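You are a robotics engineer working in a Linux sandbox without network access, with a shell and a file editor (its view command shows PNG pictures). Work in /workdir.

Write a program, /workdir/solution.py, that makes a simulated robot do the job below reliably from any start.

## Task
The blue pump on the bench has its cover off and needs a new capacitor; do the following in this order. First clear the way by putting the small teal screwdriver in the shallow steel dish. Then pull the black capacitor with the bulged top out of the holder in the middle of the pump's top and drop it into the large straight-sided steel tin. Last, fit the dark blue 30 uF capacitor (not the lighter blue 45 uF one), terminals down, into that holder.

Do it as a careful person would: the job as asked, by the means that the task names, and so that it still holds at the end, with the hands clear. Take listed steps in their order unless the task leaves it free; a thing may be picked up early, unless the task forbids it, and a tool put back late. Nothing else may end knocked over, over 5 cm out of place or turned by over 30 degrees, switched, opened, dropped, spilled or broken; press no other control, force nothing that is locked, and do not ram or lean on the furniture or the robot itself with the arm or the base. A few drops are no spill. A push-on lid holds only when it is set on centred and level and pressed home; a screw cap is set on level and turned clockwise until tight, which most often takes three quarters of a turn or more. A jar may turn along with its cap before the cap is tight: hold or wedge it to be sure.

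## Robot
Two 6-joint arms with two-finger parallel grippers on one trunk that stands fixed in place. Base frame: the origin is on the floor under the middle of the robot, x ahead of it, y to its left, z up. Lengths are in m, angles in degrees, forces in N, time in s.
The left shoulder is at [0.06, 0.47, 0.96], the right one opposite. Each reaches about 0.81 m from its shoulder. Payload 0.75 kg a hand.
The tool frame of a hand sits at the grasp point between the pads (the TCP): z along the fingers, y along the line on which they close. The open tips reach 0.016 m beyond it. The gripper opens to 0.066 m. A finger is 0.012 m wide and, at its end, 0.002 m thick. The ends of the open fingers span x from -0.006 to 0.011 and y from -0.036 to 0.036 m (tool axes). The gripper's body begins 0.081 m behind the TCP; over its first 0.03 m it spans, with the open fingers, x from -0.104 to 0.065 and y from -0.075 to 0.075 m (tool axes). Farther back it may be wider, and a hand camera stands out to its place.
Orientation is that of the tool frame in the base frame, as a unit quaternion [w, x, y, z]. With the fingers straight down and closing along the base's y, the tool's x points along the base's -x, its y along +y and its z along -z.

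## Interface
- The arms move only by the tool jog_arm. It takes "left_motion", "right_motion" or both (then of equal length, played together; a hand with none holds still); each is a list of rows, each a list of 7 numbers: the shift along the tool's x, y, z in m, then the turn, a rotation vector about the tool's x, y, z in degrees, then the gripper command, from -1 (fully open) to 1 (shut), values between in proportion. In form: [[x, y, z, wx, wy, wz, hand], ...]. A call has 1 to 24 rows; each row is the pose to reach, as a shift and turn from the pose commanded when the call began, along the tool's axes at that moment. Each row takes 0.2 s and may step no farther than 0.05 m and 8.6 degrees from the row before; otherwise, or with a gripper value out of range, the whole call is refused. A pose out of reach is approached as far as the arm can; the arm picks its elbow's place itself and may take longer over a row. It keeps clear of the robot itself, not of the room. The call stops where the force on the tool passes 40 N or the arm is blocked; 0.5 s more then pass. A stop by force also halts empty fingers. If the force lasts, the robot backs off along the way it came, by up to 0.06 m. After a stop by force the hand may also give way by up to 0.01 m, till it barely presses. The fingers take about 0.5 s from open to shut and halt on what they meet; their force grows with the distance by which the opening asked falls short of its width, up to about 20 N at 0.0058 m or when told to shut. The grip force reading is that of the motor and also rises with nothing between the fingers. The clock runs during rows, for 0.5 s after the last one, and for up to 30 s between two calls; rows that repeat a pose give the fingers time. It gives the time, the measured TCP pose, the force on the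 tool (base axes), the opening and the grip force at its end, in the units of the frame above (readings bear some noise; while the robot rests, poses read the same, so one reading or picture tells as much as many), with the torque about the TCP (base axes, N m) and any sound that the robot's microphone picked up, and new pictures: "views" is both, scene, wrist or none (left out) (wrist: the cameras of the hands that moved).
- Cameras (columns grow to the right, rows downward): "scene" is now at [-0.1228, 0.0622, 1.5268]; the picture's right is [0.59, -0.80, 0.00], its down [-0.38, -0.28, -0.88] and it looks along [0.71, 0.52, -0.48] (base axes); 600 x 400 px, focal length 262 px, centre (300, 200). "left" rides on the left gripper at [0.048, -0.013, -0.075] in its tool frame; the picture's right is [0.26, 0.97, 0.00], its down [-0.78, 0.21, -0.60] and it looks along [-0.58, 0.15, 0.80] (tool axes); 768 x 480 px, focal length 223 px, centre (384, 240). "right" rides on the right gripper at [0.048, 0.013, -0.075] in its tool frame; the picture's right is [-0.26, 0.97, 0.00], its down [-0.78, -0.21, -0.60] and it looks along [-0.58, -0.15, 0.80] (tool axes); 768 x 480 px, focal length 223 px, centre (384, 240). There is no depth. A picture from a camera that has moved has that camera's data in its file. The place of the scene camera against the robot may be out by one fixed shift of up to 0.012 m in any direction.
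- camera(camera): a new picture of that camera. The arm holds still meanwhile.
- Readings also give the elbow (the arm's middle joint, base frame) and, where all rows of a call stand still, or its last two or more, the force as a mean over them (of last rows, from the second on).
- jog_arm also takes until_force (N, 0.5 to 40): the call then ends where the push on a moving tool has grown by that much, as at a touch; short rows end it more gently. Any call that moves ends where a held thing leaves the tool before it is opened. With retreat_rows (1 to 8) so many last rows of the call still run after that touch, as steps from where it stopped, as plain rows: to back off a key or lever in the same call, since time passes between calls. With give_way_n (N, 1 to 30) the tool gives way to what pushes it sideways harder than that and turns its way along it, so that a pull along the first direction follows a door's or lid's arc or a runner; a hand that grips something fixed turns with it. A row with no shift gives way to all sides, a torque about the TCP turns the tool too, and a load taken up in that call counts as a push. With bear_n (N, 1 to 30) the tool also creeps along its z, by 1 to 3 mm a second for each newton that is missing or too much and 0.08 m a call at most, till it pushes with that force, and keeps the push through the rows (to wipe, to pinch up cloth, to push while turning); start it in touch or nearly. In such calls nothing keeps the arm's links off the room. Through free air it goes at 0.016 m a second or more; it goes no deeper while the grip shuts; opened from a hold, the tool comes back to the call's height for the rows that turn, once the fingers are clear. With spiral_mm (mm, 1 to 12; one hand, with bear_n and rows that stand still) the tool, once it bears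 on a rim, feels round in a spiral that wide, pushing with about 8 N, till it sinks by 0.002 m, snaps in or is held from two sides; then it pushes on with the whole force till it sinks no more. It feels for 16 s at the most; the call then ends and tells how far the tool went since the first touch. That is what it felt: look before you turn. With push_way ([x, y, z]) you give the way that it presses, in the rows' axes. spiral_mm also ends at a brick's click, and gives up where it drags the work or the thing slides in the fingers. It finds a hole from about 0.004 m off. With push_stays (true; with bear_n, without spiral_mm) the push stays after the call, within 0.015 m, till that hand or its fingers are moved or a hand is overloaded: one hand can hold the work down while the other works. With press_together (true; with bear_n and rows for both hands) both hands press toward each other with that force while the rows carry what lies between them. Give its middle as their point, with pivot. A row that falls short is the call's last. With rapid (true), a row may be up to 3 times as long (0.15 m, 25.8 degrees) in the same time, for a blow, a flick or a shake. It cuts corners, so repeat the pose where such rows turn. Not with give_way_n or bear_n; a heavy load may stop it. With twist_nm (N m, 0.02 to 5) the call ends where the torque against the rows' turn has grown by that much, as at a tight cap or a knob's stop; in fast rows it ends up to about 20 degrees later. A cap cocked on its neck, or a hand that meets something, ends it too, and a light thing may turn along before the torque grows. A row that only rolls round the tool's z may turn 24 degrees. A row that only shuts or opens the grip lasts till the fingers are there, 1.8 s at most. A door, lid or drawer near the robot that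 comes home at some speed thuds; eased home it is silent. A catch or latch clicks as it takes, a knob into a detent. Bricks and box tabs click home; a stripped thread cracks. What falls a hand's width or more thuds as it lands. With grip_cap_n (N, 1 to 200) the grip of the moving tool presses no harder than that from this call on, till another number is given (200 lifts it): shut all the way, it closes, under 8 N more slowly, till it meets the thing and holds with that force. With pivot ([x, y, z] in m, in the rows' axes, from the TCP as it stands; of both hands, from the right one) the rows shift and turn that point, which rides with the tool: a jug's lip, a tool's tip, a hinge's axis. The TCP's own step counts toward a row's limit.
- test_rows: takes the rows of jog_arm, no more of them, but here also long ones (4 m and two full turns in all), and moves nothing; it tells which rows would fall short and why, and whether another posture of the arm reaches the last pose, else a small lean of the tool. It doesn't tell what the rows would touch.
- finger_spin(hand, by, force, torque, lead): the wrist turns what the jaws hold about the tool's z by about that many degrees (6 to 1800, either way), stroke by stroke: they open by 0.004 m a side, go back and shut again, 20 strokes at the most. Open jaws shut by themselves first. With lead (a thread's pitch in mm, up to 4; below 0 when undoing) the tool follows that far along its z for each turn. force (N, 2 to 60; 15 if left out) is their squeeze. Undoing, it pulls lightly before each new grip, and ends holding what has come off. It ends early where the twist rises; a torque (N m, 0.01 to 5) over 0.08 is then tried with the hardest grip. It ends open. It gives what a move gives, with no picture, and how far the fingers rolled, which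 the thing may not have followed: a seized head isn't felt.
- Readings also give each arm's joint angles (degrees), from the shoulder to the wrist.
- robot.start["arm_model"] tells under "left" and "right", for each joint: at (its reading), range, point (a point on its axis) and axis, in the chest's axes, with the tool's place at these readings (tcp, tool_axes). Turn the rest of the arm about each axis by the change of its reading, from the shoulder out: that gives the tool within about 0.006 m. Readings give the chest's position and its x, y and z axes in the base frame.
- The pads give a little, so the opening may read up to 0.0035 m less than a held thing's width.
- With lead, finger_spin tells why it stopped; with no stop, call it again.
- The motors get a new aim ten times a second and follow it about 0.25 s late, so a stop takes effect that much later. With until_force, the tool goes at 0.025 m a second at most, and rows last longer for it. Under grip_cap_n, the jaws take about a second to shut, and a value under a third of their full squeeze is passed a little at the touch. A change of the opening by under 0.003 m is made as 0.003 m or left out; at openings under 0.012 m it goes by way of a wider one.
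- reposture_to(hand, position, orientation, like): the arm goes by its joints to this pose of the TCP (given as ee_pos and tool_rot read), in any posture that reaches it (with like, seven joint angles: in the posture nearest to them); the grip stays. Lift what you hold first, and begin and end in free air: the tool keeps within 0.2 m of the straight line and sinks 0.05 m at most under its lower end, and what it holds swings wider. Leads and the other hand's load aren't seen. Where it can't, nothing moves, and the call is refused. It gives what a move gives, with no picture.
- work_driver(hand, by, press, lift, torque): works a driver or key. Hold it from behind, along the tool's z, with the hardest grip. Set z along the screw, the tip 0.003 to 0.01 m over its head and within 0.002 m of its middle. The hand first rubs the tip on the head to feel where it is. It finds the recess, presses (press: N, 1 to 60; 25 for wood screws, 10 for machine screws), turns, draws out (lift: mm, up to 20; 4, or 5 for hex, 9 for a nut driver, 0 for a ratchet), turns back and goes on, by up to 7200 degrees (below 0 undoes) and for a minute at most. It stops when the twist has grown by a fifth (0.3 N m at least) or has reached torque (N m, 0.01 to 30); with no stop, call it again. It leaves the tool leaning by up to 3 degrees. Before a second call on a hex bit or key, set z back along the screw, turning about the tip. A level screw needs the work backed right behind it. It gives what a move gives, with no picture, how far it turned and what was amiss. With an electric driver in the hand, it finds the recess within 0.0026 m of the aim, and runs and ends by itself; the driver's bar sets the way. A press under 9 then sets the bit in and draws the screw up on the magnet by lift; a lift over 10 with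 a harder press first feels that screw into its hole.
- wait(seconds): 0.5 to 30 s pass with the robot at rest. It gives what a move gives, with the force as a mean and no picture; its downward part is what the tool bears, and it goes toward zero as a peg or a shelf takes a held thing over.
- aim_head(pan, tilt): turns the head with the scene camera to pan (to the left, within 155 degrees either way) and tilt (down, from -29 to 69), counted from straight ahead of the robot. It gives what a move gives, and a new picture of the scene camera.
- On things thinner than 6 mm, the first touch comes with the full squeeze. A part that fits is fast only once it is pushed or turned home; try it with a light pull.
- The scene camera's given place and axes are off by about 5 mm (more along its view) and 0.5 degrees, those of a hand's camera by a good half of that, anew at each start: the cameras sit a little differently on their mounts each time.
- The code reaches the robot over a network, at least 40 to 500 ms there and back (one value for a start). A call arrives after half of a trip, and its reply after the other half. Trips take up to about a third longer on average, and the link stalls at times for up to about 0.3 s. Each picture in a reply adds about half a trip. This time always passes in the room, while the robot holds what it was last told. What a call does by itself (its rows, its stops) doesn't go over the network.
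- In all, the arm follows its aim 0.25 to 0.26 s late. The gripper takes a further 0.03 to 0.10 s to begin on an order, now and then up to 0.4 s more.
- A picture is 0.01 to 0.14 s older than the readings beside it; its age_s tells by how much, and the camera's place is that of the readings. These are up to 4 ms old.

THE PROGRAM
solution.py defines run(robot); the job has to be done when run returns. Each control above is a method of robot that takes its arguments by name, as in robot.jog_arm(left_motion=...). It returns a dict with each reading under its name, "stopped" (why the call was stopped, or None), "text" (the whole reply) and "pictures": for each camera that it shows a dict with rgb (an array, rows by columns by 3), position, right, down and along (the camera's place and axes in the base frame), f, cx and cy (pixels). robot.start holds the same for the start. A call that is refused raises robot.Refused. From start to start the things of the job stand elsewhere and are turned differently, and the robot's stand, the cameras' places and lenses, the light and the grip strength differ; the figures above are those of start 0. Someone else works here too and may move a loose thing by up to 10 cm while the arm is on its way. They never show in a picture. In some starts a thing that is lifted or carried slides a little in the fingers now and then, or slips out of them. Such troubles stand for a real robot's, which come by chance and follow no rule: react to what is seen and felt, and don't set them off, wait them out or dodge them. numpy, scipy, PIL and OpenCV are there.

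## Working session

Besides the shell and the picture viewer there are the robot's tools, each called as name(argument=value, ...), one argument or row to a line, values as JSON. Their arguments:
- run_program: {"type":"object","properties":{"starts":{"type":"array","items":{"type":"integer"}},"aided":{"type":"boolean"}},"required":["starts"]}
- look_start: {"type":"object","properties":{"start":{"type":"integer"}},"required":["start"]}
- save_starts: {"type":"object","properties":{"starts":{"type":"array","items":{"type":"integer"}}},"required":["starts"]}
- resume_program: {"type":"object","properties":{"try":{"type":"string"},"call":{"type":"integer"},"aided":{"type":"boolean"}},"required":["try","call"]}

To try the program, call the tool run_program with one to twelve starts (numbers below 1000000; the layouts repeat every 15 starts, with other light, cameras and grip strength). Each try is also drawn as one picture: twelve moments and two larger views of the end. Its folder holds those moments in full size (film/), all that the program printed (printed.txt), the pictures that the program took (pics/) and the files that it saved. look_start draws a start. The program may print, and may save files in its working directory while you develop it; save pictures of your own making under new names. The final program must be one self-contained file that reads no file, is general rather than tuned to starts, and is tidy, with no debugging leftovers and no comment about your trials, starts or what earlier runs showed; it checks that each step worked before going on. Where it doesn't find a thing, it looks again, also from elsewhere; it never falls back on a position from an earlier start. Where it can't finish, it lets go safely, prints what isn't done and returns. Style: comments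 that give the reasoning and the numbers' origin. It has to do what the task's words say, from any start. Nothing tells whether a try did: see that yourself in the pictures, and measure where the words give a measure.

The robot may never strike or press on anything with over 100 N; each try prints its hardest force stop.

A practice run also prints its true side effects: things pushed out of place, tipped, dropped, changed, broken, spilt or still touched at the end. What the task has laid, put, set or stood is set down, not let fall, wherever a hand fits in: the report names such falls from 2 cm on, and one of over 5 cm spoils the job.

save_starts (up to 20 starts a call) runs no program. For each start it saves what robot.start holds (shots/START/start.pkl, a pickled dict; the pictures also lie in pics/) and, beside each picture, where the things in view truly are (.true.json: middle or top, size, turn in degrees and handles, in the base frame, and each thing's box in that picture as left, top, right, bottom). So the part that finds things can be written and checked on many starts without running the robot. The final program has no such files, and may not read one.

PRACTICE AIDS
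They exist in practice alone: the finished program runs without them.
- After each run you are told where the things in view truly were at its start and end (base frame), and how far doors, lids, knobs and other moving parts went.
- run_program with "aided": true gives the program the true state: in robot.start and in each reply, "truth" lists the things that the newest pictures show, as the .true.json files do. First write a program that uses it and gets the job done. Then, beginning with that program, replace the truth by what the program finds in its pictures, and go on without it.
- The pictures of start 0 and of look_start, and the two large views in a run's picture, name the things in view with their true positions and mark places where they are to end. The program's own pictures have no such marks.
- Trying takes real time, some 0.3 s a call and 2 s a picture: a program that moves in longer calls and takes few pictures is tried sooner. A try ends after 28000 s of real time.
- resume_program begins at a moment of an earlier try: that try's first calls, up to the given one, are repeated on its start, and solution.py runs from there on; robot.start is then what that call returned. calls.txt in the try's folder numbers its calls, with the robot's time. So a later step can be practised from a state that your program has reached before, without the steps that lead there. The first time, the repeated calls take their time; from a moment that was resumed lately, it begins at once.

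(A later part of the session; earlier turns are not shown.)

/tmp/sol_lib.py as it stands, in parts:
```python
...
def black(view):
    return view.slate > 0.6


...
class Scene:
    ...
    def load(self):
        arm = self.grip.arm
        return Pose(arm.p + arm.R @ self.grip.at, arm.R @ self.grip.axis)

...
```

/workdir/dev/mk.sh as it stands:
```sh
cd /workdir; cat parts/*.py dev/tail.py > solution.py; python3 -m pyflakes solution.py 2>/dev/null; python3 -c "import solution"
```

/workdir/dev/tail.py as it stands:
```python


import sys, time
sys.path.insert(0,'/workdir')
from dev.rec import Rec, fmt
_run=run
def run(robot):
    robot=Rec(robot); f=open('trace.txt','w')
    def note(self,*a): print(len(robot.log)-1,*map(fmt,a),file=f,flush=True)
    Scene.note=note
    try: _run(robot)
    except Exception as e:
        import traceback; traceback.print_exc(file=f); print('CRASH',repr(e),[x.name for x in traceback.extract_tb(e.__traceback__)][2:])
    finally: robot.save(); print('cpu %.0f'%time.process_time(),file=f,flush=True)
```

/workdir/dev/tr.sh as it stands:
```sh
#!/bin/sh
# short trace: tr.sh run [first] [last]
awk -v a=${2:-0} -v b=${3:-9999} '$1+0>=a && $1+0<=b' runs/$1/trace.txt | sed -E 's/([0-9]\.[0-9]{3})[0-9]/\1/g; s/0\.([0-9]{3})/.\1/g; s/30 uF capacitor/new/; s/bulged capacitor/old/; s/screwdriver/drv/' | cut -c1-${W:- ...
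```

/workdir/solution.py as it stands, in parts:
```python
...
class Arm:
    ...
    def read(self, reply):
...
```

View /workdir/pics/m.png

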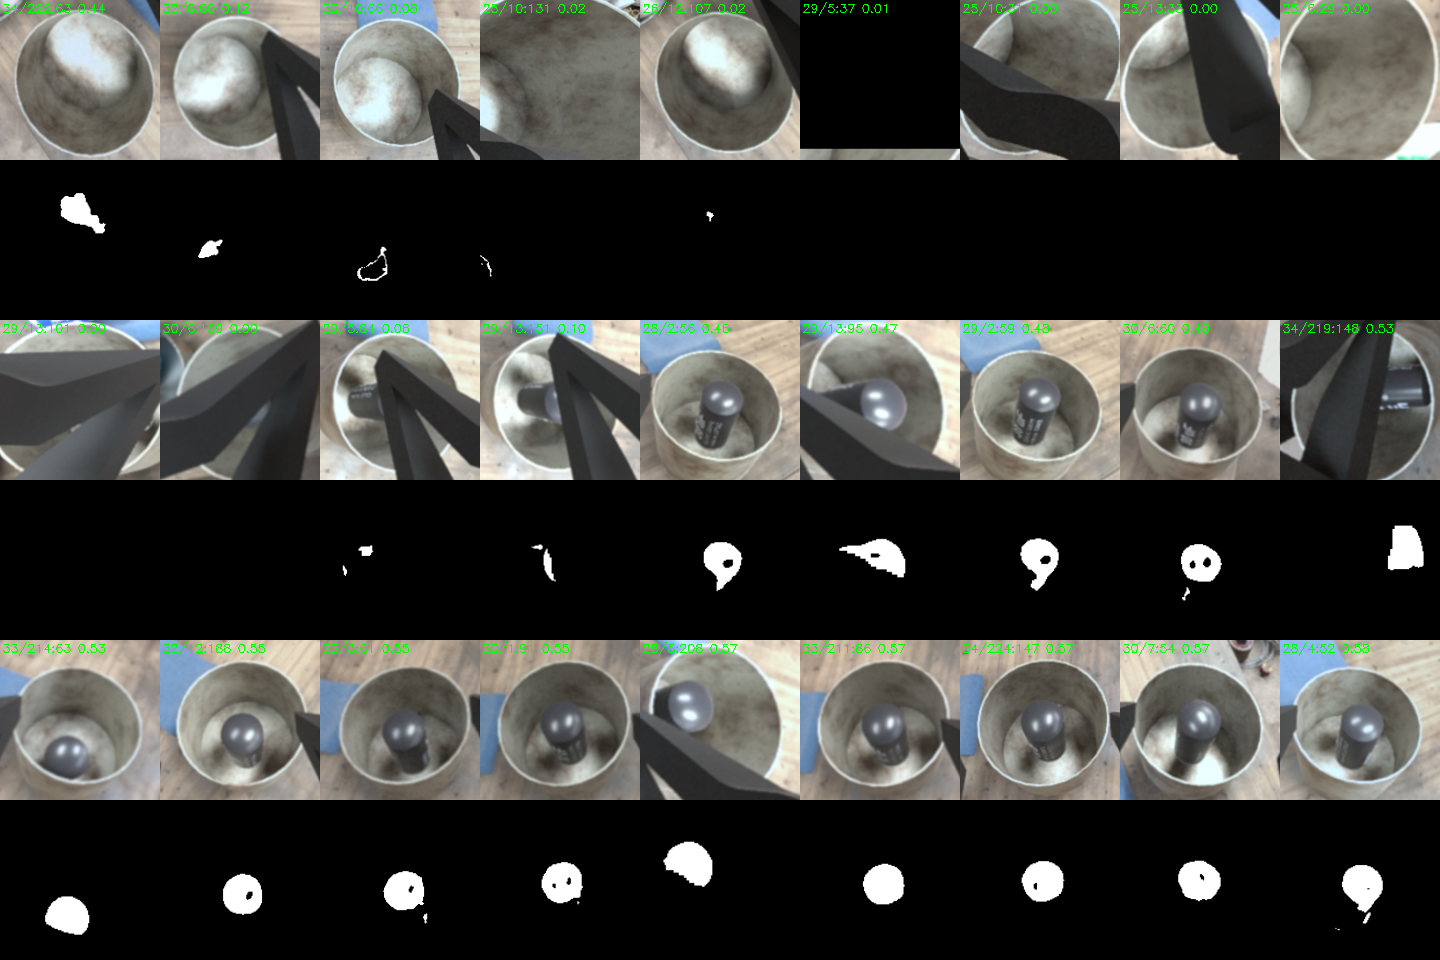

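```bash
cd /workdir && python3 - <<'E'
from dev.lib import *
import pickle
rows=pickle.load(open('pics/tin.pkl','rb'))
for inn in (0,1):
    for r in sorted([r for r in rows if r['inn']==inn and r['share']>.015],key=lambda r:r['share'])[:28]:
        m=r['slate']>.6; d=r['light'][m]-r['l75']
        print(r['tag'],inn,'%.2f'%r['share'],'l75 %.2f'%r['l75'],np.round(np.percentile(d,(5,25,50,75,95)),2),np.round(np.median(r['px'][m],0)),['%.2f'%((d<t).sum()/r['side']) for t in (0,-.1,-.2,-.3)])
E
```

```text
26/12:107 0 0.02 l75 6.19 [0.46 0.46 0.47 0.47 0.47] [230. 255. 265.] ['0.00', '0.00', '0.00', '0.00']
25/10:131 0 0.02 l75 6.27 [0.33 0.33 0.34 0.35 0.36] [217. 243. 254.] ['0.00', '0.00', '0.00', '0.00']
30/10:66 0 0.08 l75 6.26 [0.36 0.37 0.37 0.38 0.39] [223. 249. 260.] ['0.00', '0.00', '0.00', '0.00']
32/8:80 0 0.12 l75 6.19 [0.48 0.48 0.48 0.48 0.49] [237. 257. 271.] ['0.00', '0.00', '0.00', '0.00']
34/222:63 0 0.44 l75 6.25 [0.32 0.33 0.34 0.34 0.34] [216. 233. 247.] ['0.00', '0.00', '0.00', '0.00']
29/5:84 1 0.06 l75 6.39 [-0.83 -0.6  -0.49 -0.38  0.29] [107. 112. 116.] ['0.05', '0.05', '0.05', '0.05']
29/13:151 1 0.10 l75 6.42 [-0.96 -0.74 -0.62 -0.55 -0.3 ] [ 94.  99. 107.] ['0.10', '0.10', '0.10', '0.09']
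28/2:56 1 0.46 l75 6.30 [-0.9  -0.58 -0.48 -0.32 -0.05] [ 98. 100. 107.] ['0.44', '0.42', '0.38', '0.35']
29/13:95 1 0.47 l75 6.42 [-1.01 -0.54 -0.43 -0.32 -0.05] [117. 122. 132.] ['0.45', '0.44', '0.42', '0.37']
29/2:59 1 0.48 l75 6.32 [-0.86 -0.57 -0.49 -0.31 -0.08] [100. 103. 109.] ['0.46', '0.45', '0.40', '0.36']
30/6:60 1 0.48 l75 6.19 [-0.68 -0.52 -0.42 -0.27 -0.04] [ 94.  96. 103.] ['0.46', '0.44', '0.40', '0.34']
34/219:148 1 0.53 l75 6.15 [-0.91 -0.77 -0.59 -0.28  0.02] [71. 77. 84.] ['0.50', '0.48', '0.45', '0.38']
33/214:63 1 0.53 l75 6.30 [-0.73 -0.59 -0.44 -0.21  0.15] [101. 105. 113.] ['0.48', '0.45', '0.40', '0.36']
32/12:188 1 0.55 l75 6.27 [-0.63 -0.55 -0.44 -0.25  0.07] [100. 102. 109.] ['0.51', '0.48', '0.44', '0.38']
33/3:61 1 0.55 l75 6.12 [-0.7  -0.58 -0.46 -0.28  0.09] [82. 85. 90.] ['0.51', '0.49', '0.45', '0.40']
30/1:91 1 0.55 l75 6.06 [-0.66 -0.56 -0.46 -0.26  0.07] [78. 79. 86.] ['0.51', '0.48', '0.44', '0.39']
28/5:208 1 0.57 l75 6.40 [-0.74 -0.47 -0.38 -0.22  0.24] [121. 126. 137.] ['0.49', '0.47', '0.44', '0.38']
33/211:86 1 0.57 l75 6.16 [-0.66 -0.54 -0.44 -0.24  0.19] [89. 90. 96.] ['0.51', '0.48', '0.44', '0.39']
34/224:147 1 0.57 l75 6.18 [-0.66 -0.57 -0.46 -0.27  0.12] [88. 90. 97.] ['0.52', '0.49', '0.46', '0.41']
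30/7:54 1 0.57 l75 6.23 [-0.71 -0.57 -0.39 -0.18  0.19] [100. 103. 111.] ['0.50', '0.46', '0.42', '0.35']
28/4:52 1 0.58 l75 6.33 [-0.83 -0.55 -0.44 -0.25  0.15] [105. 109. 118.] ['0.53', '0.50', '0.46', '0.41']
33/212:60 1 0.59 l75 6.36 [-0.95 -0.64 -0.5  -0.36  0.06] [103. 105. 112.] ['0.55', '0.53', '0.50', '0.47']
29/9:53 1 0.60 l75 6.23 [-0.7  -0.51 -0.4  -0.23  0.09] [ 97. 101. 111.] ['0.55', '0.51', '0.46', '0.39']
32/8:196 1 0.60 l75 6.22 [-0.75 -0.59 -0.37 -0.06  0.46] [100. 104. 113.] ['0.47', '0.44', '0.39', '0.34']
28/5:108 1 0.60 l75 6.33 [-0.81 -0.58 -0.39 -0.07  0.29] [112. 115. 122.] ['0.47', '0.44', '0.41', '0.37']
33/213:57 1 0.62 l75 6.04 [-0.83 -0.59 -0.46 -0.26  0.14] [74. 76. 83.] ['0.56', '0.53', '0.49', '0.44']
28/5:90 1 0.62 l75 6.30 [-0.65 -0.55 -0.39 -0.11  0.33] [107. 111. 119.] ['0.49', '0.47', '0.44', '0.38']
30/6:147 1 0.64 l75 6.18 [-0.8  -0.74 -0.66 -0.5  -0.07] [69. 73. 79.] ['0.61', '0.60', '0.58', '0.57']
33/210:53 1 0.65 l75 6.23 [-0.71 -0.58 -0.38 -0.1   0.37] [100. 105. 113.] ['0.52', '0.49', '0.45', '0.39']
28/5:54 1 0.66 l75 6.36 [-0.64 -0.54 -0.4  -0.15  0.31] [114. 119. 127.] ['0.53', '0.51', '0.47', '0.42']
29/13:57 1 0.66 l75 6.41 [-0.82 -0.59 -0.46 -0.27  0.09] [111. 117. 125.] ['0.61', '0.58', '0.54', '0.47']
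29/13:97 1 0.70 l75 6.38 [-0.74 -0.52 -0.43 -0.24  0.06] [110. 115. 126.] ['0.65', '0.61', '0.56', '0.48']
27/0:149 1 0.71 l75 6.24 [-0.73 -0.54 -0.3   0.01  0.35] [110. 116. 124.] ['0.53', '0.49', '0.43', '0.36']
```

```bash
cd /workdir && python3 - <<'E'
from dev.ed import sub
sub('50','''def black(view):
    return view.slate > 0.6
''','''def black(view):
    """Glare on steel can have the same tone, but it is brighter than the bench."""
    return (view.slate > 0.6) & (view.light < np.percentile(view.light, 75))
''')
E
python3 - <<'E'
import pickle,numpy as np
for run in ('034_start220','034_start221'):
    log=pickle.load(open('/workdir/runs/%s/r_log.pkl'%run,'rb'))
    last=None
    for i,(n,kw,o) in enumerate(log):
        for t in o.get('truth') or []:
            if t['name']=='bulged capacitor':
                c=np.round(t['centre'],3)
                if last is None or np.abs(c-last).max()>.005: print(run,i,c,t.get('yaw'),t.get('tilt')); last=c
    print([ (t['name'],np.round(t['centre'],3).tolist()) for t in log[0][2]['truth']])
E
W=150 dev/tr.sh 034_start221 50 110 | grep -v deck; W=150 dev/tr.sh 034_start223 | grep -B3 -A3 trouble
```

```text
034_start220 0 [0.46  0.841 1.094] 175.0 0
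034_start220 40 [0.46  0.842 1.122] 175.0 0
034_start220 42 [0.459 0.842 1.146] 175.0 0
034_start220 43 [0.439 0.806 1.217] 176.0 1
034_start220 44 [0.653 0.922 0.8  ] 168.0 90
[('small screwdriver', [0.463, 0.775, 1.1]), ('nut dish', [0.522, 0.632, 0.801]), ('bulged capacitor', [0.46, 0.841, 1.094]), ('scrap tin', [0.647, 0.5, 0.825]), ('new dark blue thirty microfarad capacitor', [0.712, 0.759, 0.822]), ('blue submersible pump', [0.433, 0.87, 0.947]), ('blue pump cord', [0.367, 1.003, 0.897])]
034_start221 0 [0.389 0.771 1.094] 175.0 0
034_start221 40 [0.389 0.771 1.123] 175.0 0
034_start221 42 [0.387 0.771 1.15 ] 175.0 0
034_start221 43 [0.389 0.73  1.222] 175.0 0
034_start221 44 [0.493 0.825 0.8  ] -1.0 90
[('small screwdriver', [0.392, 0.705, 1.1]), ('nut dish', [0.45, 0.559, 0.801]), ('bulged capacitor', [0.389, 0.771, 1.094]), ('scrap tin', [0.559, 0.373, 0.825]), ('new dark blue thirty microfarad capacitor', [0.593, 0.651, 0.822]), ('blue submersible pump', [0.363, 0.8, 0.947])]
53 holder old 0.33 [-.003 -.003 .055] [.008 .019 .999]
53 old ((0.38 [.426 .850 1.113] [1.000 .000 .000]) (0.32 [.418 .822 1.133] [.000 .000 1.000]))
53 old 2 (0.42 [.406 .796 1.150] [-.000 .014 .999])
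53 old ()
53 old 0 None
58 holder old 0.38 [-.004 -.001 .051] [.012 .007 .999]
58 old ((0.34 [.418 .854 1.113] [.984 .173 .000]) (0.31 [.390 .842 1.133] [.000 .000 1.000]))
58 old 2 (0.45 [.385 .826 1.148] [.027 -.021 .999])
58 old ((0.34 [.582 .622 .820] [.000 .000 1.000]))
58 old 1 (0.33 [.580 .604 .824] [.002 .000 1.000])
63 holder old 0.34 [-.001 -.004 .054] [.007 .026 .999]
63 old ((0.36 [.434 .810 1.133] [.000 .000 1.000]) (0.35 [.422 .826 1.113] [-.939 .342 .000]))
63 old 3 (0.42 [.418 .785 1.157] [.011 .008 .999])
63 old ()
63 old 0 None
66 old ((0.40 [.394 .518 .832] [.000 .000 1.000]))
66 old 1 (0.01 [.389 .513 .833] [-.000 -.000 1.000])
68 old ()
68 old 0 None
70 tin 0.39 1.00 [.562 .367 .870]
70 in vessel old 0.00
70 old ((0.37 [.298 .474 .800] [-.866 .500 .000]) (0.30 [.490 .786 .820] [.000 .000 1.000]) (0.30 [.638 .690 .820] [.000 .000 1.000]) (0.31 [.326 .454
70 old 5 (0.57 [.298 .482 .813] [.863 -.504 .000])
70 plan 3.92 2.05 1.88 left -180.00 0.00  True [.562 .367 .785] 0.05 66.00
73 old ((0.31 [.385 .400 .820] [.000 .000 1.000]))
73 old 1 (0.00 [.287 .491 .800] [-.863 .504 .000])
73 trouble the old is not where it was
77 old ()
77 old 0 None
81 holder old 0.66 [-.003 -.004 -.023] [-.000 .000 1.000]
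81 old ((0.35 [.418 .838 1.113] [.984 .173 .000]) (0.32 [.414 .822 1.133] [.000 .000 1.000]))
81 old 2 (0.31 [.422 .842 1.108] [-.986 -.166 .004])
81 old ()
81 old 0 None
86 holder old 0.40 [-.005 -.001 .051] [.012 .007 .999]
86 old ((0.39 [.414 .850 1.113] [.642 .766 .000]) (0.37 [.386 .838 1.133] [.000 .000 1.000]))
86 old 2 (0.46 [.382 .824 1.151] [.007 -.006 .999])
86 old ()
86 old 0 None
91 holder old 0.35 [-.002 -.004 .054] [.001 .028 .999]
91 old ((0.35 [.434 .818 1.113] [.939 .342 .000]) (0.33 [.434 .810 1.133] [.000 .000 1.000]))
91 old 3 (0.40 [.417 .785 1.155] [.010 .008 .999])
91 old ()
91 old 0 None
94 old ()
94 old 0 None
96 old ()
96 old 0 None
98 tin 0.35 1.00 [.563 .367 .870]
98 in vessel old 0.00
98 old ((0.35 [.486 .786 .820] [.000 .000 1.000]) (0.31 [.610 .634 .820] [.000 .000 1.000]))
98 old 2 (0.53 [.489 .773 .831] [.015 .000 .999])
101 old ()
101 old 0 None
105 tin 0.78 1.00 [.559 .364 .868]
105 in vessel old 0.00
105 old ()
105 old 0 None
39 load 0.82 [-.018 -.001 .022] [.743 .010 -.668]
39 slid 0.45
40 plan 1.08 None 1.08 left 41.96 0.00  True [.599 .490 .785] 0.03 -72.55
41 trouble a move was refused: row 15 steps farther than a row can; nothing moved
41 plan 1.15 None 1.15 left 41.96 0.00  True [.599 .490 .785] 0.03 77.45
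43 load 0.87 [-.018 .000 .023] [.724 -.008 -.689]
43 tin 0.50 1.00 [.586 .505 .863]
```

```bash
cd /workdir && cat dev/mkf.sh; cat dev/tailf.py 2>/dev/null || ls dev
```

```text
#!/bin/sh
# mkf.sh "[(thing,(lo,hi)),...]" seed
cd /workdir; cat parts/*.py dev/fault_tail.py > solution.py; echo "FAULTS=$1; SEED=${2:-0}" >> solution.py
__pycache__
base.py
cal.py
cal2.py
cal3.py
collect.py
data.py
e1.py
e2.py
e3.py
e4.py
e5.py
e6.py
ed.py
ends.py
exp_args
exp_tail.py
fall.py
fault_tail.py
fits.py
kin.py
lib.py
mc.py
mk.sh
mkf.sh
mkset.py
mont.py
obs.pkl
obs.py
rec.py
replay.py
showlog.py
sim.py
slips.py
t1.py
t10.py
t11.py
t12.py
t13.py
t14.py
t15.py
t16.py
t17.py
t18.py
t19.py
t19a.py
t2.py
t20.py
t21.py
t22.py
t23.py
t3.py
t30.py
t31.py
t32.py
t33.py
t34.py
t35.py
t36.py
t37.py
t38.py
t39.py
t4.py
t40.py
t41.py
t42.py
t43.py
t44.py
t45.py
t46.py
t47.py
t48.py
t49.py
t5.py
t50.py
t51.py
t52.py
t6.py
t60.py
t61.py
t62.py
t63.py
t64.py
t65.py
t66.py
t67.py
t68.py
t69.py
t7.py
t70.py
t71.py
t72.py
t73.py
t74.py
t75.py
t76.py
t8.py
t80.py
t9.py
tail.py
tr.sh
useset.py
```

```bash
cd /workdir && cat dev/fault_tail.py dev/rec.py; cat dev/slips.py; grep -l "refused" runs/*/trace.txt
```

```text
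import sys, time
sys.path.insert(0,'/workdir')
from dev.rec import Rec, fmt
import hashlib
_run=run
class Faulty(Rec):
    """Practice only: slackens the grip once, when the load has gone a given way."""
    job=None
    def jog_arm(s,**kw):
        job=s.job; key=[k for k in kw if k.endswith('_motion')][0]
        if job.held and s.faults and job.held is job.things[s.faults[0][0]]:
            rows=kw[key]; arm=job.grip.arm
            gone=s.gone+np.cumsum(np.linalg.norm(np.diff(np.r_[[[0,0,0]],np.array(rows)[:,:3]],axis=0),axis=1))
            if gone[-1]>s.faults[0][1]:
                k=int(np.argmax(gone>s.faults[0][1])); s.faults.pop(0); s.gone=0
                last=rows[k][:6]; slack=1-2*(arm.width+.008)/.066
                kw={key:rows[:min(k+1,14)]+[last+[1.]]*2+[last+[slack]]*4+[last+[1.]]*3}
                o=s._r.jog_arm(**kw); o['stopped']=o['stopped'] or 'stopped: FAULT'
                s.log.append(('jog_arm',kw,o)); return o
            s.gone=gone[-1]
        elif not job.held: s.gone=0
        o=s._r.jog_arm(**kw); s.log.append(('jog_arm',kw,o)); return o
def run(robot):
    robot=Faulty(robot); f=open('trace.txt','w')
    rnd=np.random.default_rng(int(hashlib.md5(np.asarray(robot.start['pictures']['scene']['rgb']).tobytes()).hexdigest()[:8],16)+SEED)
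    robot.faults=[(k,rnd.uniform(*r)) for k,r in FAULTS]; robot.gone=0
    print('FAULTS',[(k,round(d,3)) for k,d in robot.faults])
    init=Job.__init__
    def ini(self,*a): init(self,*a); robot.job=self
    Job.__init__=ini
    def note(self,*a): print(len(robot.log)-1,*map(fmt,a),file=f,flush=True)
    Scene.note=note
    try: _run(robot)
    except Exception as e:
        import traceback; traceback.print_exc(file=f); print('CRASH',repr(e),[x.name for x in traceback.extract_tb(e.__traceback__)][2:])
    finally: robot.save(); print('cpu %.0f'%time.process_time(),file=f,flush=True)
import pickle,time
class Rec:
    """Development wrapper: records every call and reply."""
    def __init__(s,robot):
        s._r=robot; s.start=robot.start; s.Refused=robot.Refused; s.log=[('start',{},robot.start)]; s.notes=[]
    def __getattr__(s,n):
        f=getattr(s._r,n)
        def g(**kw):
            o=f(**kw); s.log.append((n,kw,o)); return o
        return g
    def note(s,*a): s.notes.append((len(s.log)-1,)+a)
    def save(s):
        pickle.dump(s.log,open('r_log.pkl','wb')); pickle.dump(s.notes,open('r_notes.pkl','wb'))
import numpy as np
def fmt(x):
    if isinstance(x,(float,np.floating)): return '%.2f'%x
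    if isinstance(x,np.ndarray): return '['+' '.join(('%.1f' if np.abs(x).max()>2 else '%.4f')%v for v in x.ravel())+']'
    if isinstance(x,(list,tuple)): return '('+' '.join(map(fmt,x))+')'
    if hasattr(x,'fit'): return fmt((x.fit,x.at,x.axis))
    return str(x)
import pickle,glob,os,sys,numpy as np
np.set_printoptions(precision=3,suppress=True,linewidth=200)
for run in sorted(glob.glob('runs/'+(sys.argv[1] if len(sys.argv)>1 else '0')+'*')):
    if not os.path.exists(run+'/r_log.pkl'): continue
    log=pickle.load(open(run+'/r_log.pkl','rb')); held={}
    for i,(n,kw,o) in enumerate(log):
        for s in ('left','right'):
            if s+'_motion' not in kw: continue
            w=o[s+'_gripper_width']; p=np.array(o[s+'_ee_pos']); shut=kw[s+'_motion'][-1][-1]>.99
            if not shut: held.pop(s,None); continue
            if s not in held:
                if w>.005: held[s]=[(i,o['t'],p,w,o[s+'_gripper_force'])]
                continue
            h=held[s]; h.append((i,o['t'],p,w,o[s+'_gripper_force']))
            if w<.005:
                print(run[5:],s,'at',h[0][2],' '.join('| %d t%.1f dz%.0f dxy%.0f w%.1f f%.0f'%(a,t-h[0][1],(q-h[0][2])[2]*1e3,np.linalg.norm((q-h[0][2])[:2])*1e3,ww*1e3,f) for a,t,q,ww,f in h[-4:])); held.pop(s)
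runs/034_start223/trace.txt
```

```bash
cd /workdir && sh dev/mk.sh && python3 -c "import ast;ast.parse(open('solution.py').read())" && tail -5 solution.py && df -h . | tail -1 && du -sh runs sets
```

```text
    Scene.note=note
    try: _run(robot)
    except Exception as e:
        import traceback; traceback.print_exc(file=f); print('CRASH',repr(e),[x.name for x in traceback.extract_tb(e.__traceback__)][2:])
    finally: robot.save(); print('cpu %.0f'%time.process_time(),file=f,flush=True)
/dev/vda        252G   13G   69G  16% /
8.8G	runs
2.0G	sets
```

run_program(
  starts=[225,226,227,228,229,230,231,232,233,234,235,236],
  aided=true,
)

```text
start 225: the program ran to its end; ended at 212 s after 105 calls; force stops 0; side effects: none; picture: runs/035_start225/film.png
truly, at the start (base frame, m): small screwdriver middle [0.321, 0.775, 1.1], turned -135.0 degrees; nut dish middle [0.375, 0.585, 0.801], turned -53.0 degrees; bulged capacitor middle [0.318, 0.841, 1.094], turned 175.0 degrees; scrap tin middle [0.53, 0.479, 0.825], turned -46.0 degrees; new dark blue thirty microfarad capacitor middle [0.532, 0.788, 0.822], turned -93.0 degrees; blue submersible pump middle [0.292, 0.87, 0.947], turned 135.0 degrees; blue pump cord middle [0.226, 1.003, 0.897]; blue pump plug middle [0.005, 1.065, 0.95], turned 135.0 degrees
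truly, at the end (base frame, m): small screwdriver middle [0.38, 0.585, 0.801], turned -120.0 degrees; nut dish middle [0.375, 0.585, 0.801], turned -53.0 degrees; bulged capacitor middle [0.531, 0.477, 0.829], turned 18.0 degrees; scrap tin middle [0.53, 0.479, 0.825], turned -46.0 degrees; new dark blue thirty microfarad capacitor middle [0.316, 0.842, 1.091], turned -130.0 degrees
truly, parts that move: blue pump impeller turns from 0 (shut) to 360 (open) degrees: 0 at the start, 0 to 0 on the way, 0 at the end; vice jaw slides from 0 (shut) to 80 (open) mm: 0 at the start, 0 to 0 on the way, 0 at the end; inner race of the new bearing turns from 0 (shut) to 360 (open) degrees: -0 at the start, -0 to -0 on the way, -0 at the end
Trying again, as the screwdriver has moved.
All three steps are done.

start 226: the program ran to its end; ended at 328 s after 184 calls; force stops 0; side effects: none; picture: runs/035_start226/film.png
truly, at the start (base frame, m): small screwdriver middle [0.475, 0.021, 1.1], turned 180.0 degrees; nut dish middle [0.379, -0.133, 0.801], turned 3.0 degrees; bulged capacitor middle [0.52, 0.07, 1.094], turned 130.0 degrees; scrap tin middle [0.406, -0.333, 0.825], turned -50.0 degrees; new dark blue thirty microfarad capacitor middle [0.556, -0.172, 0.822], turned 130.0 degrees; vice jaw middle [0.42, -0.705, 0.85], slid to 0.0 (shut 0.0, open 0.08); blue pump cord middle [0.569, 0.25, 0.897]
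truly, at the end (base frame, m): small screwdriver middle [0.372, -0.132, 0.801], turned 138.0 degrees; nut dish middle [0.379, -0.133, 0.801], turned 3.0 degrees; bulged capacitor middle [0.406, -0.333, 0.829], turned 86.0 degrees; scrap tin middle [0.406, -0.333, 0.825], turned -50.0 degrees; new dark blue thirty microfarad capacitor middle [0.521, 0.07, 1.091], turned -15.0 degrees; blue pump capacitor holder top [0.52, 0.07, 1.049], turned 90.0 degrees; blue pump plug middle [0.456, 0.45, 0.95], turned 90.0 degrees; oil jug middle [0.502, 0.55, 0.838], turned 90.0 degrees; blue pump cord middle [0.569, 0.25, 0.897]; vice jaw middle [0.42, -0.705, 0.85], slid to 0.0 (shut 0.0, open 0.08)
truly, parts that move: vice jaw slides from 0 (shut) to 80 (open) mm: 0 at the start, 0 to 0 on the way, 0 at the end; blue pump impeller turns from 0 (shut) to 360 (open) degrees: 0 at the start, 0 to 0 on the way, -0 at the end; orange breaker lever turns from -32 (shut) to 32 (open) degrees: -32 at the start, -32 to -32 on the way, -32 at the end; inner race of the new bearing turns from 0 (shut) to 360 (open) degrees: -0 at the start, -0 to -0 on the way, -0 at the end
Trying again, as the right arm was stopped in row 1 (right hand): the held thing left the tool; the commanded pose is now the measured one.
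All three steps are done.

start 227: the program ran to its end; ended at 252 s after 163 calls; force stops 1, the hardest at 40 N; side effects: none; picture: runs/035_start227/film.png
truly, at the start (base frame, m): small screwdriver middle [0.475, 0.121, 1.1], turned 180.0 degrees; nut dish middle [0.385, -0.02, 0.801], turned 90.0 degrees; bulged capacitor middle [0.52, 0.17, 1.094], turned 130.0 degrees; scrap tin middle [0.388, -0.198, 0.825], turned 20.0 degrees; new dark blue thirty microfarad capacitor middle [0.566, -0.114, 0.822], turned 161.0 degrees; vice jaw middle [0.42, -0.605, 0.85], slid to 0.0 (shut 0.0, open 0.08); blue pump cord middle [0.569, 0.35, 0.897]; vice screw bar middle [0.42, -0.68, 0.826], turned to -0.0 degrees (shut 0.0, open 200.0); blue submersible pump middle [0.522, 0.209, 0.947], turned 90.0 degrees
truly, at the end (base frame, m): small screwdriver middle [0.387, -0.021, 0.801], turned 155.0 degrees; nut dish middle [0.385, -0.02, 0.801], turned 90.0 degrees; bulged capacitor middle [0.4, -0.208, 0.829], turned 108.0 degrees; scrap tin middle [0.389, -0.198, 0.825], turned 20.0 degrees; new dark blue thirty microfarad capacitor middle [0.521, 0.168, 1.091], turned 138.0 degrees; blue pump plug middle [0.456, 0.55, 0.95], turned 90.0 degrees; blue pump cord middle [0.569, 0.35, 0.897]; vice jaw middle [0.42, -0.605, 0.85], slid to 0.0 (shut 0.0, open 0.08); blue submersible pump middle [0.522, 0.209, 0.947], turned 90.0 degrees; oil jug middle [0.502, 0.65, 0.838], turned 90.0 degrees; vice screw bar middle [0.42, -0.68, 0.826], turned to -0.0 degrees (shut 0.0, open 200.0)
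truly, parts that move: vice jaw slides from 0 (shut) to 80 (open) mm: 0 at the start, 0 to 0 on the way, 0 at the end; vice screw bar turns from 0 (shut) to 200 (open) degrees: -0 at the start, -0 to -0 on the way, -0 at the end; blue pump impeller turns from 0 (shut) to 360 (open) degrees: 0 at the start, 0 to 0 on the way, -0 at the end; inner race of the new bearing turns from 0 (shut) to 360 (open) degrees: -0 at the start, -0 to -0 on the way, -0 at the end
Trying again, as the left arm was stopped in row 2 (left hand): the force on the tool passed its limit at 40 N (the readings are from after the stop); the commanded pose is now the measured one.
Trying again, as the right arm was stopped in row 4 (right hand): the held thing left the tool; the commanded pose is now the measured one.
All three steps are done.

start 228: the program ran to its end; ended at 272 s after 150 calls; force stops 0; side effects: none; picture: runs/035_start228/film.png
truly, at the start (base frame, m): small screwdriver middle [0.475, 0.021, 1.1], turned 180.0 degrees; nut dish middle [0.365, -0.116, 0.801], turned -84.0 degrees; bulged capacitor middle [0.52, 0.07, 1.094], turned 130.0 degrees; scrap tin middle [0.403, -0.315, 0.825], turned 131.0 degrees; new dark blue thirty microfarad capacitor middle [0.567, -0.152, 0.822], turned 26.0 degrees; vice jaw middle [0.42, -0.705, 0.85], slid to 0.0 (shut 0.0, open 0.08); blue pump cord middle [0.569, 0.25, 0.897]
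truly, at the end (base frame, m): small screwdriver middle [0.361, -0.118, 0.801], turned 144.0 degrees; nut dish middle [0.365, -0.116, 0.801], turned -84.0 degrees; bulged capacitor middle [0.396, -0.304, 0.829], turned 29.0 degrees; scrap tin middle [0.403, -0.315, 0.825], turned 131.0 degrees; new dark blue thirty microfarad capacitor middle [0.522, 0.07, 1.091], turned -124.0 degrees; blue pump plug middle [0.456, 0.45, 0.95], turned 90.0 degrees; oil jug middle [0.502, 0.55, 0.838], turned 90.0 degrees; blue pump cord middle [0.569, 0.25, 0.897]; vice jaw middle [0.42, -0.705, 0.85], slid to 0.0 (shut 0.0, open 0.08)
truly, parts that move: vice jaw slides from 0 (shut) to 80 (open) mm: 0 at the start, 0 to 0 on the way, 0 at the end; blue pump impeller turns from 0 (shut) to 360 (open) degrees: 0 at the start, 0 to 0 on the way, 0 at the end; orange breaker lever turns from -32 (shut) to 32 (open) degrees: -32 at the start, -32 to -32 on the way, -32 at the end; inner race of the new bearing turns from 0 (shut) to 360 (open) degrees: -0 at the start, -0 to -0 on the way, -0 at the end
All three steps are done.

start 229: the program ran to its end; ended at 165 s after 110 calls; force stops 0; side effects: none; picture: runs/035_start229/film.png
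truly, at the start (base frame, m): small screwdriver middle [0.525, 0.221, 1.1], turned 180.0 degrees; nut dish middle [0.435, 0.08, 0.801], turned 90.0 degrees; bulged capacitor middle [0.57, 0.27, 1.094], turned 130.0 degrees; scrap tin middle [0.476, -0.132, 0.825], turned -96.0 degrees; new dark blue thirty microfarad capacitor middle [0.575, 0.133, 0.822], turned 116.0 degrees; vice jaw middle [0.47, -0.505, 0.85], slid to 0.0 (shut 0.0, open 0.08); vice screw bar middle [0.47, -0.58, 0.826], turned to -0.0 degrees (shut 0.0, open 200.0); blue submersible pump middle [0.572, 0.309, 0.947], turned 90.0 degrees; blue pump cord middle [0.619, 0.45, 0.897]
truly, at the end (base frame, m): small screwdriver middle [0.438, 0.08, 0.801], turned -169.0 degrees; nut dish middle [0.435, 0.08, 0.801], turned 90.0 degrees; bulged capacitor middle [0.496, -0.118, 0.832], turned 67.0 degrees; scrap tin middle [0.478, -0.131, 0.825], turned -96.0 degrees; new dark blue thirty microfarad capacitor middle [0.571, 0.27, 1.091], turned 53.0 degrees; blue pump capacitor holder top [0.57, 0.27, 1.049], turned 90.0 degrees; vice jaw middle [0.47, -0.505, 0.85], slid to 0.0 (shut 0.0, open 0.08); blue pump cord middle [0.619, 0.45, 0.897]; blue submersible pump middle [0.572, 0.309, 0.947], turned 90.0 degrees; vice screw bar middle [0.47, -0.58, 0.826], turned to -0.0 degrees (shut 0.0, open 200.0)
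truly, parts that move: vice jaw slides from 0 (shut) to 80 (open) mm: 0 at the start, 0 to 0 on the way, 0 at the end; vice screw bar turns from 0 (shut) to 200 (open) degrees: -0 at the start, -0 to -0 on the way, -0 at the end; blue pump impeller turns from 0 (shut) to 360 (open) degrees: 0 at the start, 0 to 0 on the way, 0 at the end; inner race of the new bearing turns from 0 (shut) to 360 (open) degrees: -0 at the start, -0 to -0 on the way, -0 at the end
Trying again, as the screwdriver has moved.
All three steps are done.

start 230: the program ran to its end; ended at 129 s after 96 calls; force stops 0; side effects: none; picture: runs/035_start230/film.png
truly, at the start (base frame, m): small screwdriver middle [0.321, 0.775, 1.1], turned -135.0 degrees; nut dish middle [0.344, 0.594, 0.801], turned -47.0 degrees; bulged capacitor middle [0.318, 0.841, 1.094], turned 175.0 degrees; scrap tin middle [0.522, 0.502, 0.825], turned -53.0 degrees; new dark blue thirty microfarad capacitor middle [0.503, 0.655, 0.822], turned 116.0 degrees; blue submersible pump middle [0.292, 0.87, 0.947], turned 135.0 degrees; blue pump cord middle [0.226, 1.003, 0.897]; blue pump plug middle [0.005, 1.065, 0.95], turned 135.0 degrees
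truly, at the end (base frame, m): small screwdriver middle [0.344, 0.593, 0.801], turned -67.0 degrees; nut dish middle [0.344, 0.594, 0.801], turned -47.0 degrees; bulged capacitor middle [0.53, 0.502, 0.829], turned 37.0 degrees; scrap tin middle [0.523, 0.502, 0.825], turned -53.0 degrees; new dark blue thirty microfarad capacitor middle [0.318, 0.841, 1.091], turned -168.0 degrees
truly, parts that move: blue pump impeller turns from 0 (shut) to 360 (open) degrees: -0 at the start, -0 to -0 on the way, -0 at the end; vice jaw slides from 0 (shut) to 80 (open) mm: 0 at the start, 0 to 0 on the way, 0 at the end
All three steps are done.

start 231: the program ran to its end; ended at 136 s after 77 calls; force stops 7, the hardest at 40 N; side effects: bench pump capacitor is still touched; picture: runs/035_start231/film.png
truly, at the start (base frame, m): small screwdriver middle [0.525, 0.171, 1.1], turned 180.0 degrees; nut dish middle [0.459, 0.029, 0.801], turned -93.0 degrees; bulged capacitor middle [0.57, 0.22, 1.094], turned 130.0 degrees; scrap tin middle [0.419, -0.146, 0.825], turned 70.0 degrees; new dark blue thirty microfarad capacitor middle [0.608, 0.075, 0.822], turned -82.0 degrees; vice jaw middle [0.47, -0.555, 0.85], slid to 0.0 (shut 0.0, open 0.08); vice screw bar middle [0.47, -0.63, 0.826], turned to -0.0 degrees (shut 0.0, open 200.0); blue pump cord middle [0.619, 0.4, 0.897]; blue submersible pump middle [0.572, 0.259, 0.947], turned 90.0 degrees
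truly, at the end (base frame, m): small screwdriver middle [0.459, 0.028, 0.801], turned 155.0 degrees; nut dish middle [0.459, 0.029, 0.801], turned -93.0 degrees; bulged capacitor middle [0.436, 0.491, 1.196], turned 126.0 degrees; scrap tin middle [0.419, -0.146, 0.825], turned 70.0 degrees; new dark blue thirty microfarad capacitor middle [0.608, 0.075, 0.822], turned -82.0 degrees; vice jaw middle [0.47, -0.555, 0.85], slid to 0.0 (shut 0.0, open 0.08); blue pump cord middle [0.619, 0.4, 0.897]; blue submersible pump middle [0.572, 0.259, 0.947], turned 90.0 degrees; vice screw bar middle [0.47, -0.63, 0.826], turned to -0.0 degrees (shut 0.0, open 200.0)
truly, parts that move: vice jaw slides from 0 (shut) to 80 (open) mm: 0 at the start, 0 to 0 on the way, 0 at the end; vice screw bar turns from 0 (shut) to 200 (open) degrees: -0 at the start, -0 to -0 on the way, -0 at the end; blue pump impeller turns from 0 (shut) to 360 (open) degrees: 0 at the start, 0 to 0 on the way, -0 at the end
Trying again, as the left arm was stopped in row 1 (left hand): the held thing left the tool; the commanded pose is now the measured one.
Trying again, as the left arm was stopped in row 3 (left hand): the force on the tool passed its limit at 40 N (the readings are from after the stop); the commanded pose is now the measured one.
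Trying again, as the left arm was stopped in row 3 (left hand): the force on the tool passed its limit at 40 N (the readings are from after the stop); the commanded pose is now the measured one.
Trying again, as the left arm was stopped in row 2 (left hand): the force on the tool passed its limit at 40 N (the readings are from after the stop); the commanded pose is now the measured one.
Not done: drop the bulged capacitor into the tin; fit the 30 uF capacitor.

start 232: the program ran to its end; ended at 124 s after 95 calls; force stops 0; side effects: none; picture: runs/035_start232/film.png
truly, at the start (base frame, m): small screwdriver middle [0.392, 0.705, 1.1], turned -135.0 degrees; nut dish middle [0.428, 0.541, 0.801], turned 135.0 degrees; bulged capacitor middle [0.389, 0.771, 1.094], turned 175.0 degrees; scrap tin middle [0.604, 0.417, 0.825], turned -47.0 degrees; new dark blue thirty microfarad capacitor middle [0.576, 0.675, 0.822], turned -158.0 degrees; blue submersible pump middle [0.363, 0.8, 0.947], turned 135.0 degrees
truly, at the end (base frame, m): small screwdriver middle [0.422, 0.54, 0.801], turned -78.0 degrees; nut dish middle [0.428, 0.541, 0.801], turned 135.0 degrees; bulged capacitor middle [0.621, 0.4, 0.832], turned 4.0 degrees; scrap tin middle [0.605, 0.416, 0.825], turned -47.0 degrees; new dark blue thirty microfarad capacitor middle [0.388, 0.771, 1.091], turned -158.0 degrees; blue pump capacitor holder top [0.389, 0.771, 1.049], turned 135.0 degrees; blue submersible pump middle [0.363, 0.8, 0.947], turned 135.0 degrees
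truly, parts that move: vice jaw slides from 0 (shut) to 80 (open) mm: 0 at the start, 0 to 0 on the way, 0 at the end; blue pump impeller turns from 0 (shut) to 360 (open) degrees: 0 at the start, 0 to 0 on the way, 0 at the end; inner race of the new bearing turns from 0 (shut) to 360 (open) degrees: -0 at the start, -0 to -0 on the way, -0 at the end
All three steps are done.

start 233: the program ran to its end; ended at 135 s after 96 calls; force stops 0; side effects: none; picture: runs/035_start233/film.png
truly, at the start (base frame, m): small screwdriver middle [0.321, 0.775, 1.1], turned -135.0 degrees; nut dish middle [0.378, 0.617, 0.801], turned 61.0 degrees; bulged capacitor middle [0.318, 0.841, 1.094], turned 175.0 degrees; scrap tin middle [0.478, 0.453, 0.825], turned 165.0 degrees; new dark blue thirty microfarad capacitor middle [0.615, 0.694, 0.822], turned -110.0 degrees; blue pump capacitor holder top [0.318, 0.841, 1.049], turned 135.0 degrees; blue submersible pump middle [0.292, 0.87, 0.947], turned 135.0 degrees
truly, at the end (base frame, m): small screwdriver middle [0.378, 0.618, 0.801], turned -103.0 degrees; nut dish middle [0.378, 0.617, 0.801], turned 61.0 degrees; bulged capacitor middle [0.477, 0.475, 0.832], turned 12.0 degrees; scrap tin middle [0.478, 0.454, 0.825], turned 165.0 degrees; new dark blue thirty microfarad capacitor middle [0.318, 0.841, 1.091], turned -88.0 degrees; blue pump capacitor holder top [0.318, 0.841, 1.049], turned 135.0 degrees
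truly, parts that move: vice jaw slides from 0 (shut) to 80 (open) mm: 0 at the start, 0 to 0 on the way, 0 at the end; inner race of the new bearing turns from 0 (shut) to 360 (open) degrees: -0 at the start, -0 to -0 on the way, -0 at the end; blue pump impeller turns from 0 (shut) to 360 (open) degrees: 0 at the start, 0 to 0 on the way, 0 at the end
All three steps are done.

start 234: the program ran to its end; ended at 129 s after 101 calls; force stops 0; side effects: none; picture: runs/035_start234/film.png
truly, at the start (base frame, m): small screwdriver middle [0.475, 0.221, 1.1], turned 180.0 degrees; nut dish middle [0.369, 0.075, 0.801], turned -165.0 degrees; bulged capacitor middle [0.52, 0.27, 1.094], turned 130.0 degrees; scrap tin middle [0.399, -0.112, 0.825], turned 71.0 degrees; new dark blue thirty microfarad capacitor middle [0.568, 0.01, 0.822], turned -115.0 degrees; vice jaw middle [0.42, -0.505, 0.85], slid to 0.0 (shut 0.0, open 0.08); vice screw bar middle [0.42, -0.58, 0.826], turned to -0.0 degrees (shut 0.0, open 200.0); blue submersible pump middle [0.522, 0.309, 0.947], turned 90.0 degrees; blue pump cord middle [0.569, 0.45, 0.897]
truly, at the end (base frame, m): small screwdriver middle [0.371, 0.074, 0.801], turned -144.0 degrees; nut dish middle [0.369, 0.075, 0.801], turned -165.0 degrees; bulged capacitor middle [0.398, -0.111, 0.829], turned 69.0 degrees; scrap tin middle [0.399, -0.112, 0.825], turned 71.0 degrees; new dark blue thirty microfarad capacitor middle [0.522, 0.271, 1.091], turned -157.0 degrees; blue pump plug middle [0.456, 0.65, 0.95], turned 90.0 degrees; vice jaw middle [0.42, -0.505, 0.85], slid to 0.0 (shut 0.0, open 0.08); blue pump cord middle [0.569, 0.45, 0.897]; blue submersible pump middle [0.522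, 0.309, 0.947], turned 90.0 degrees; vice screw bar middle [0.42, -0.58, 0.826], turned to -0.0 degrees (shut 0.0, open 200.0)
truly, parts that move: vice jaw slides from 0 (shut) to 80 (open) mm: 0 at the start, 0 to 0 on the way, 0 at the end; vice screw bar turns from 0 (shut) to 200 (open) degrees: -0 at the start, -0 to -0 on the way, -0 at the end; blue pump impeller turns from 0 (shut) to 360 (open) degrees: 0 at the start, 0 to 0 on the way, 0 at the end
All three steps are done.

start 235: the program ran to its end; ended at 150 s after 95 calls; force stops 0; side effects: none; picture: runs/035_start235/film.png
truly, at the start (base frame, m): small screwdriver middle [0.463, 0.775, 1.1], turned -135.0 degrees; nut dish middle [0.522, 0.632, 0.801], turned -49.0 degrees; bulged capacitor middle [0.46, 0.841, 1.094], turned 175.0 degrees; scrap tin middle [0.647, 0.5, 0.825], turned -162.0 degrees; new dark blue thirty microfarad capacitor middle [0.712, 0.759, 0.822], turned -161.0 degrees; blue submersible pump middle [0.433, 0.87, 0.947], turned 135.0 degrees; blue pump cord middle [0.367, 1.003, 0.897]
truly, at the end (base frame, m): small screwdriver middle [0.522, 0.631, 0.801], turned -120.0 degrees; nut dish middle [0.522, 0.632, 0.801], turned -49.0 degrees; bulged capacitor middle [0.648, 0.498, 0.829], turned 56.0 degrees; scrap tin middle [0.647, 0.5, 0.825], turned -162.0 degrees; new dark blue thirty microfarad capacitor middle [0.459, 0.841, 1.091], turned -124.0 degrees
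truly, parts that move: blue pump impeller turns from 0 (shut) to 360 (open) degrees: -0 at the start, -0 to -0 on the way, -0 at the end; vice jaw slides from 0 (shut) to 80 (open) mm: 0 at the start, 0 to 0 on the way, 0 at the end; inner race of the new bearing turns from 0 (shut) to 360 (open) degrees: -0 at the start, -0 to -0 on the way, -0 at the end
All three steps are done.

start 236: the program ran to its end; ended at 129 s after 98 calls; force stops 0; side effects: none; picture: runs/035_start236/film.png
truly, at the start (base frame, m): small screwdriver middle [0.392, 0.705, 1.1], turned -135.0 degrees; nut dish middle [0.45, 0.559, 0.801], turned -144.0 degrees; bulged capacitor middle [0.389, 0.771, 1.094], turned 175.0 degrees; scrap tin middle [0.559, 0.373, 0.825], turned -20.0 degrees; new dark blue thirty microfarad capacitor middle [0.593, 0.651, 0.822], turned 101.0 degrees; blue submersible pump middle [0.363, 0.8, 0.947], turned 135.0 degrees
truly, at the end (base frame, m): small screwdriver middle [0.449, 0.559, 0.801], turned -133.0 degrees; nut dish middle [0.45, 0.559, 0.801], turned -144.0 degrees; bulged capacitor middle [0.582, 0.379, 0.832], turned 29.0 degrees; scrap tin middle [0.561, 0.373, 0.825], turned -20.0 degrees; new dark blue thirty microfarad capacitor middle [0.39, 0.771, 1.091], turned 93.0 degrees; blue pump capacitor holder top [0.389, 0.771, 1.049], turned 135.0 degrees; blue submersible pump middle [0.363, 0.8, 0.947], turned 135.0 degrees
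truly, parts that move: vice jaw slides from 0 (shut) to 80 (open) mm: 0 at the start, 0 to 0 on the way, 0 at the end; blue pump impeller turns from 0 (shut) to 360 (open) degrees: 0 at the start, 0 to 0 on the way, 0 at the end; inner race of the new bearing turns from 0 (shut) to 360 (open) degrees: -0 at the start, -0 to -0 on the way, -0 at the end
All three steps are done.
```

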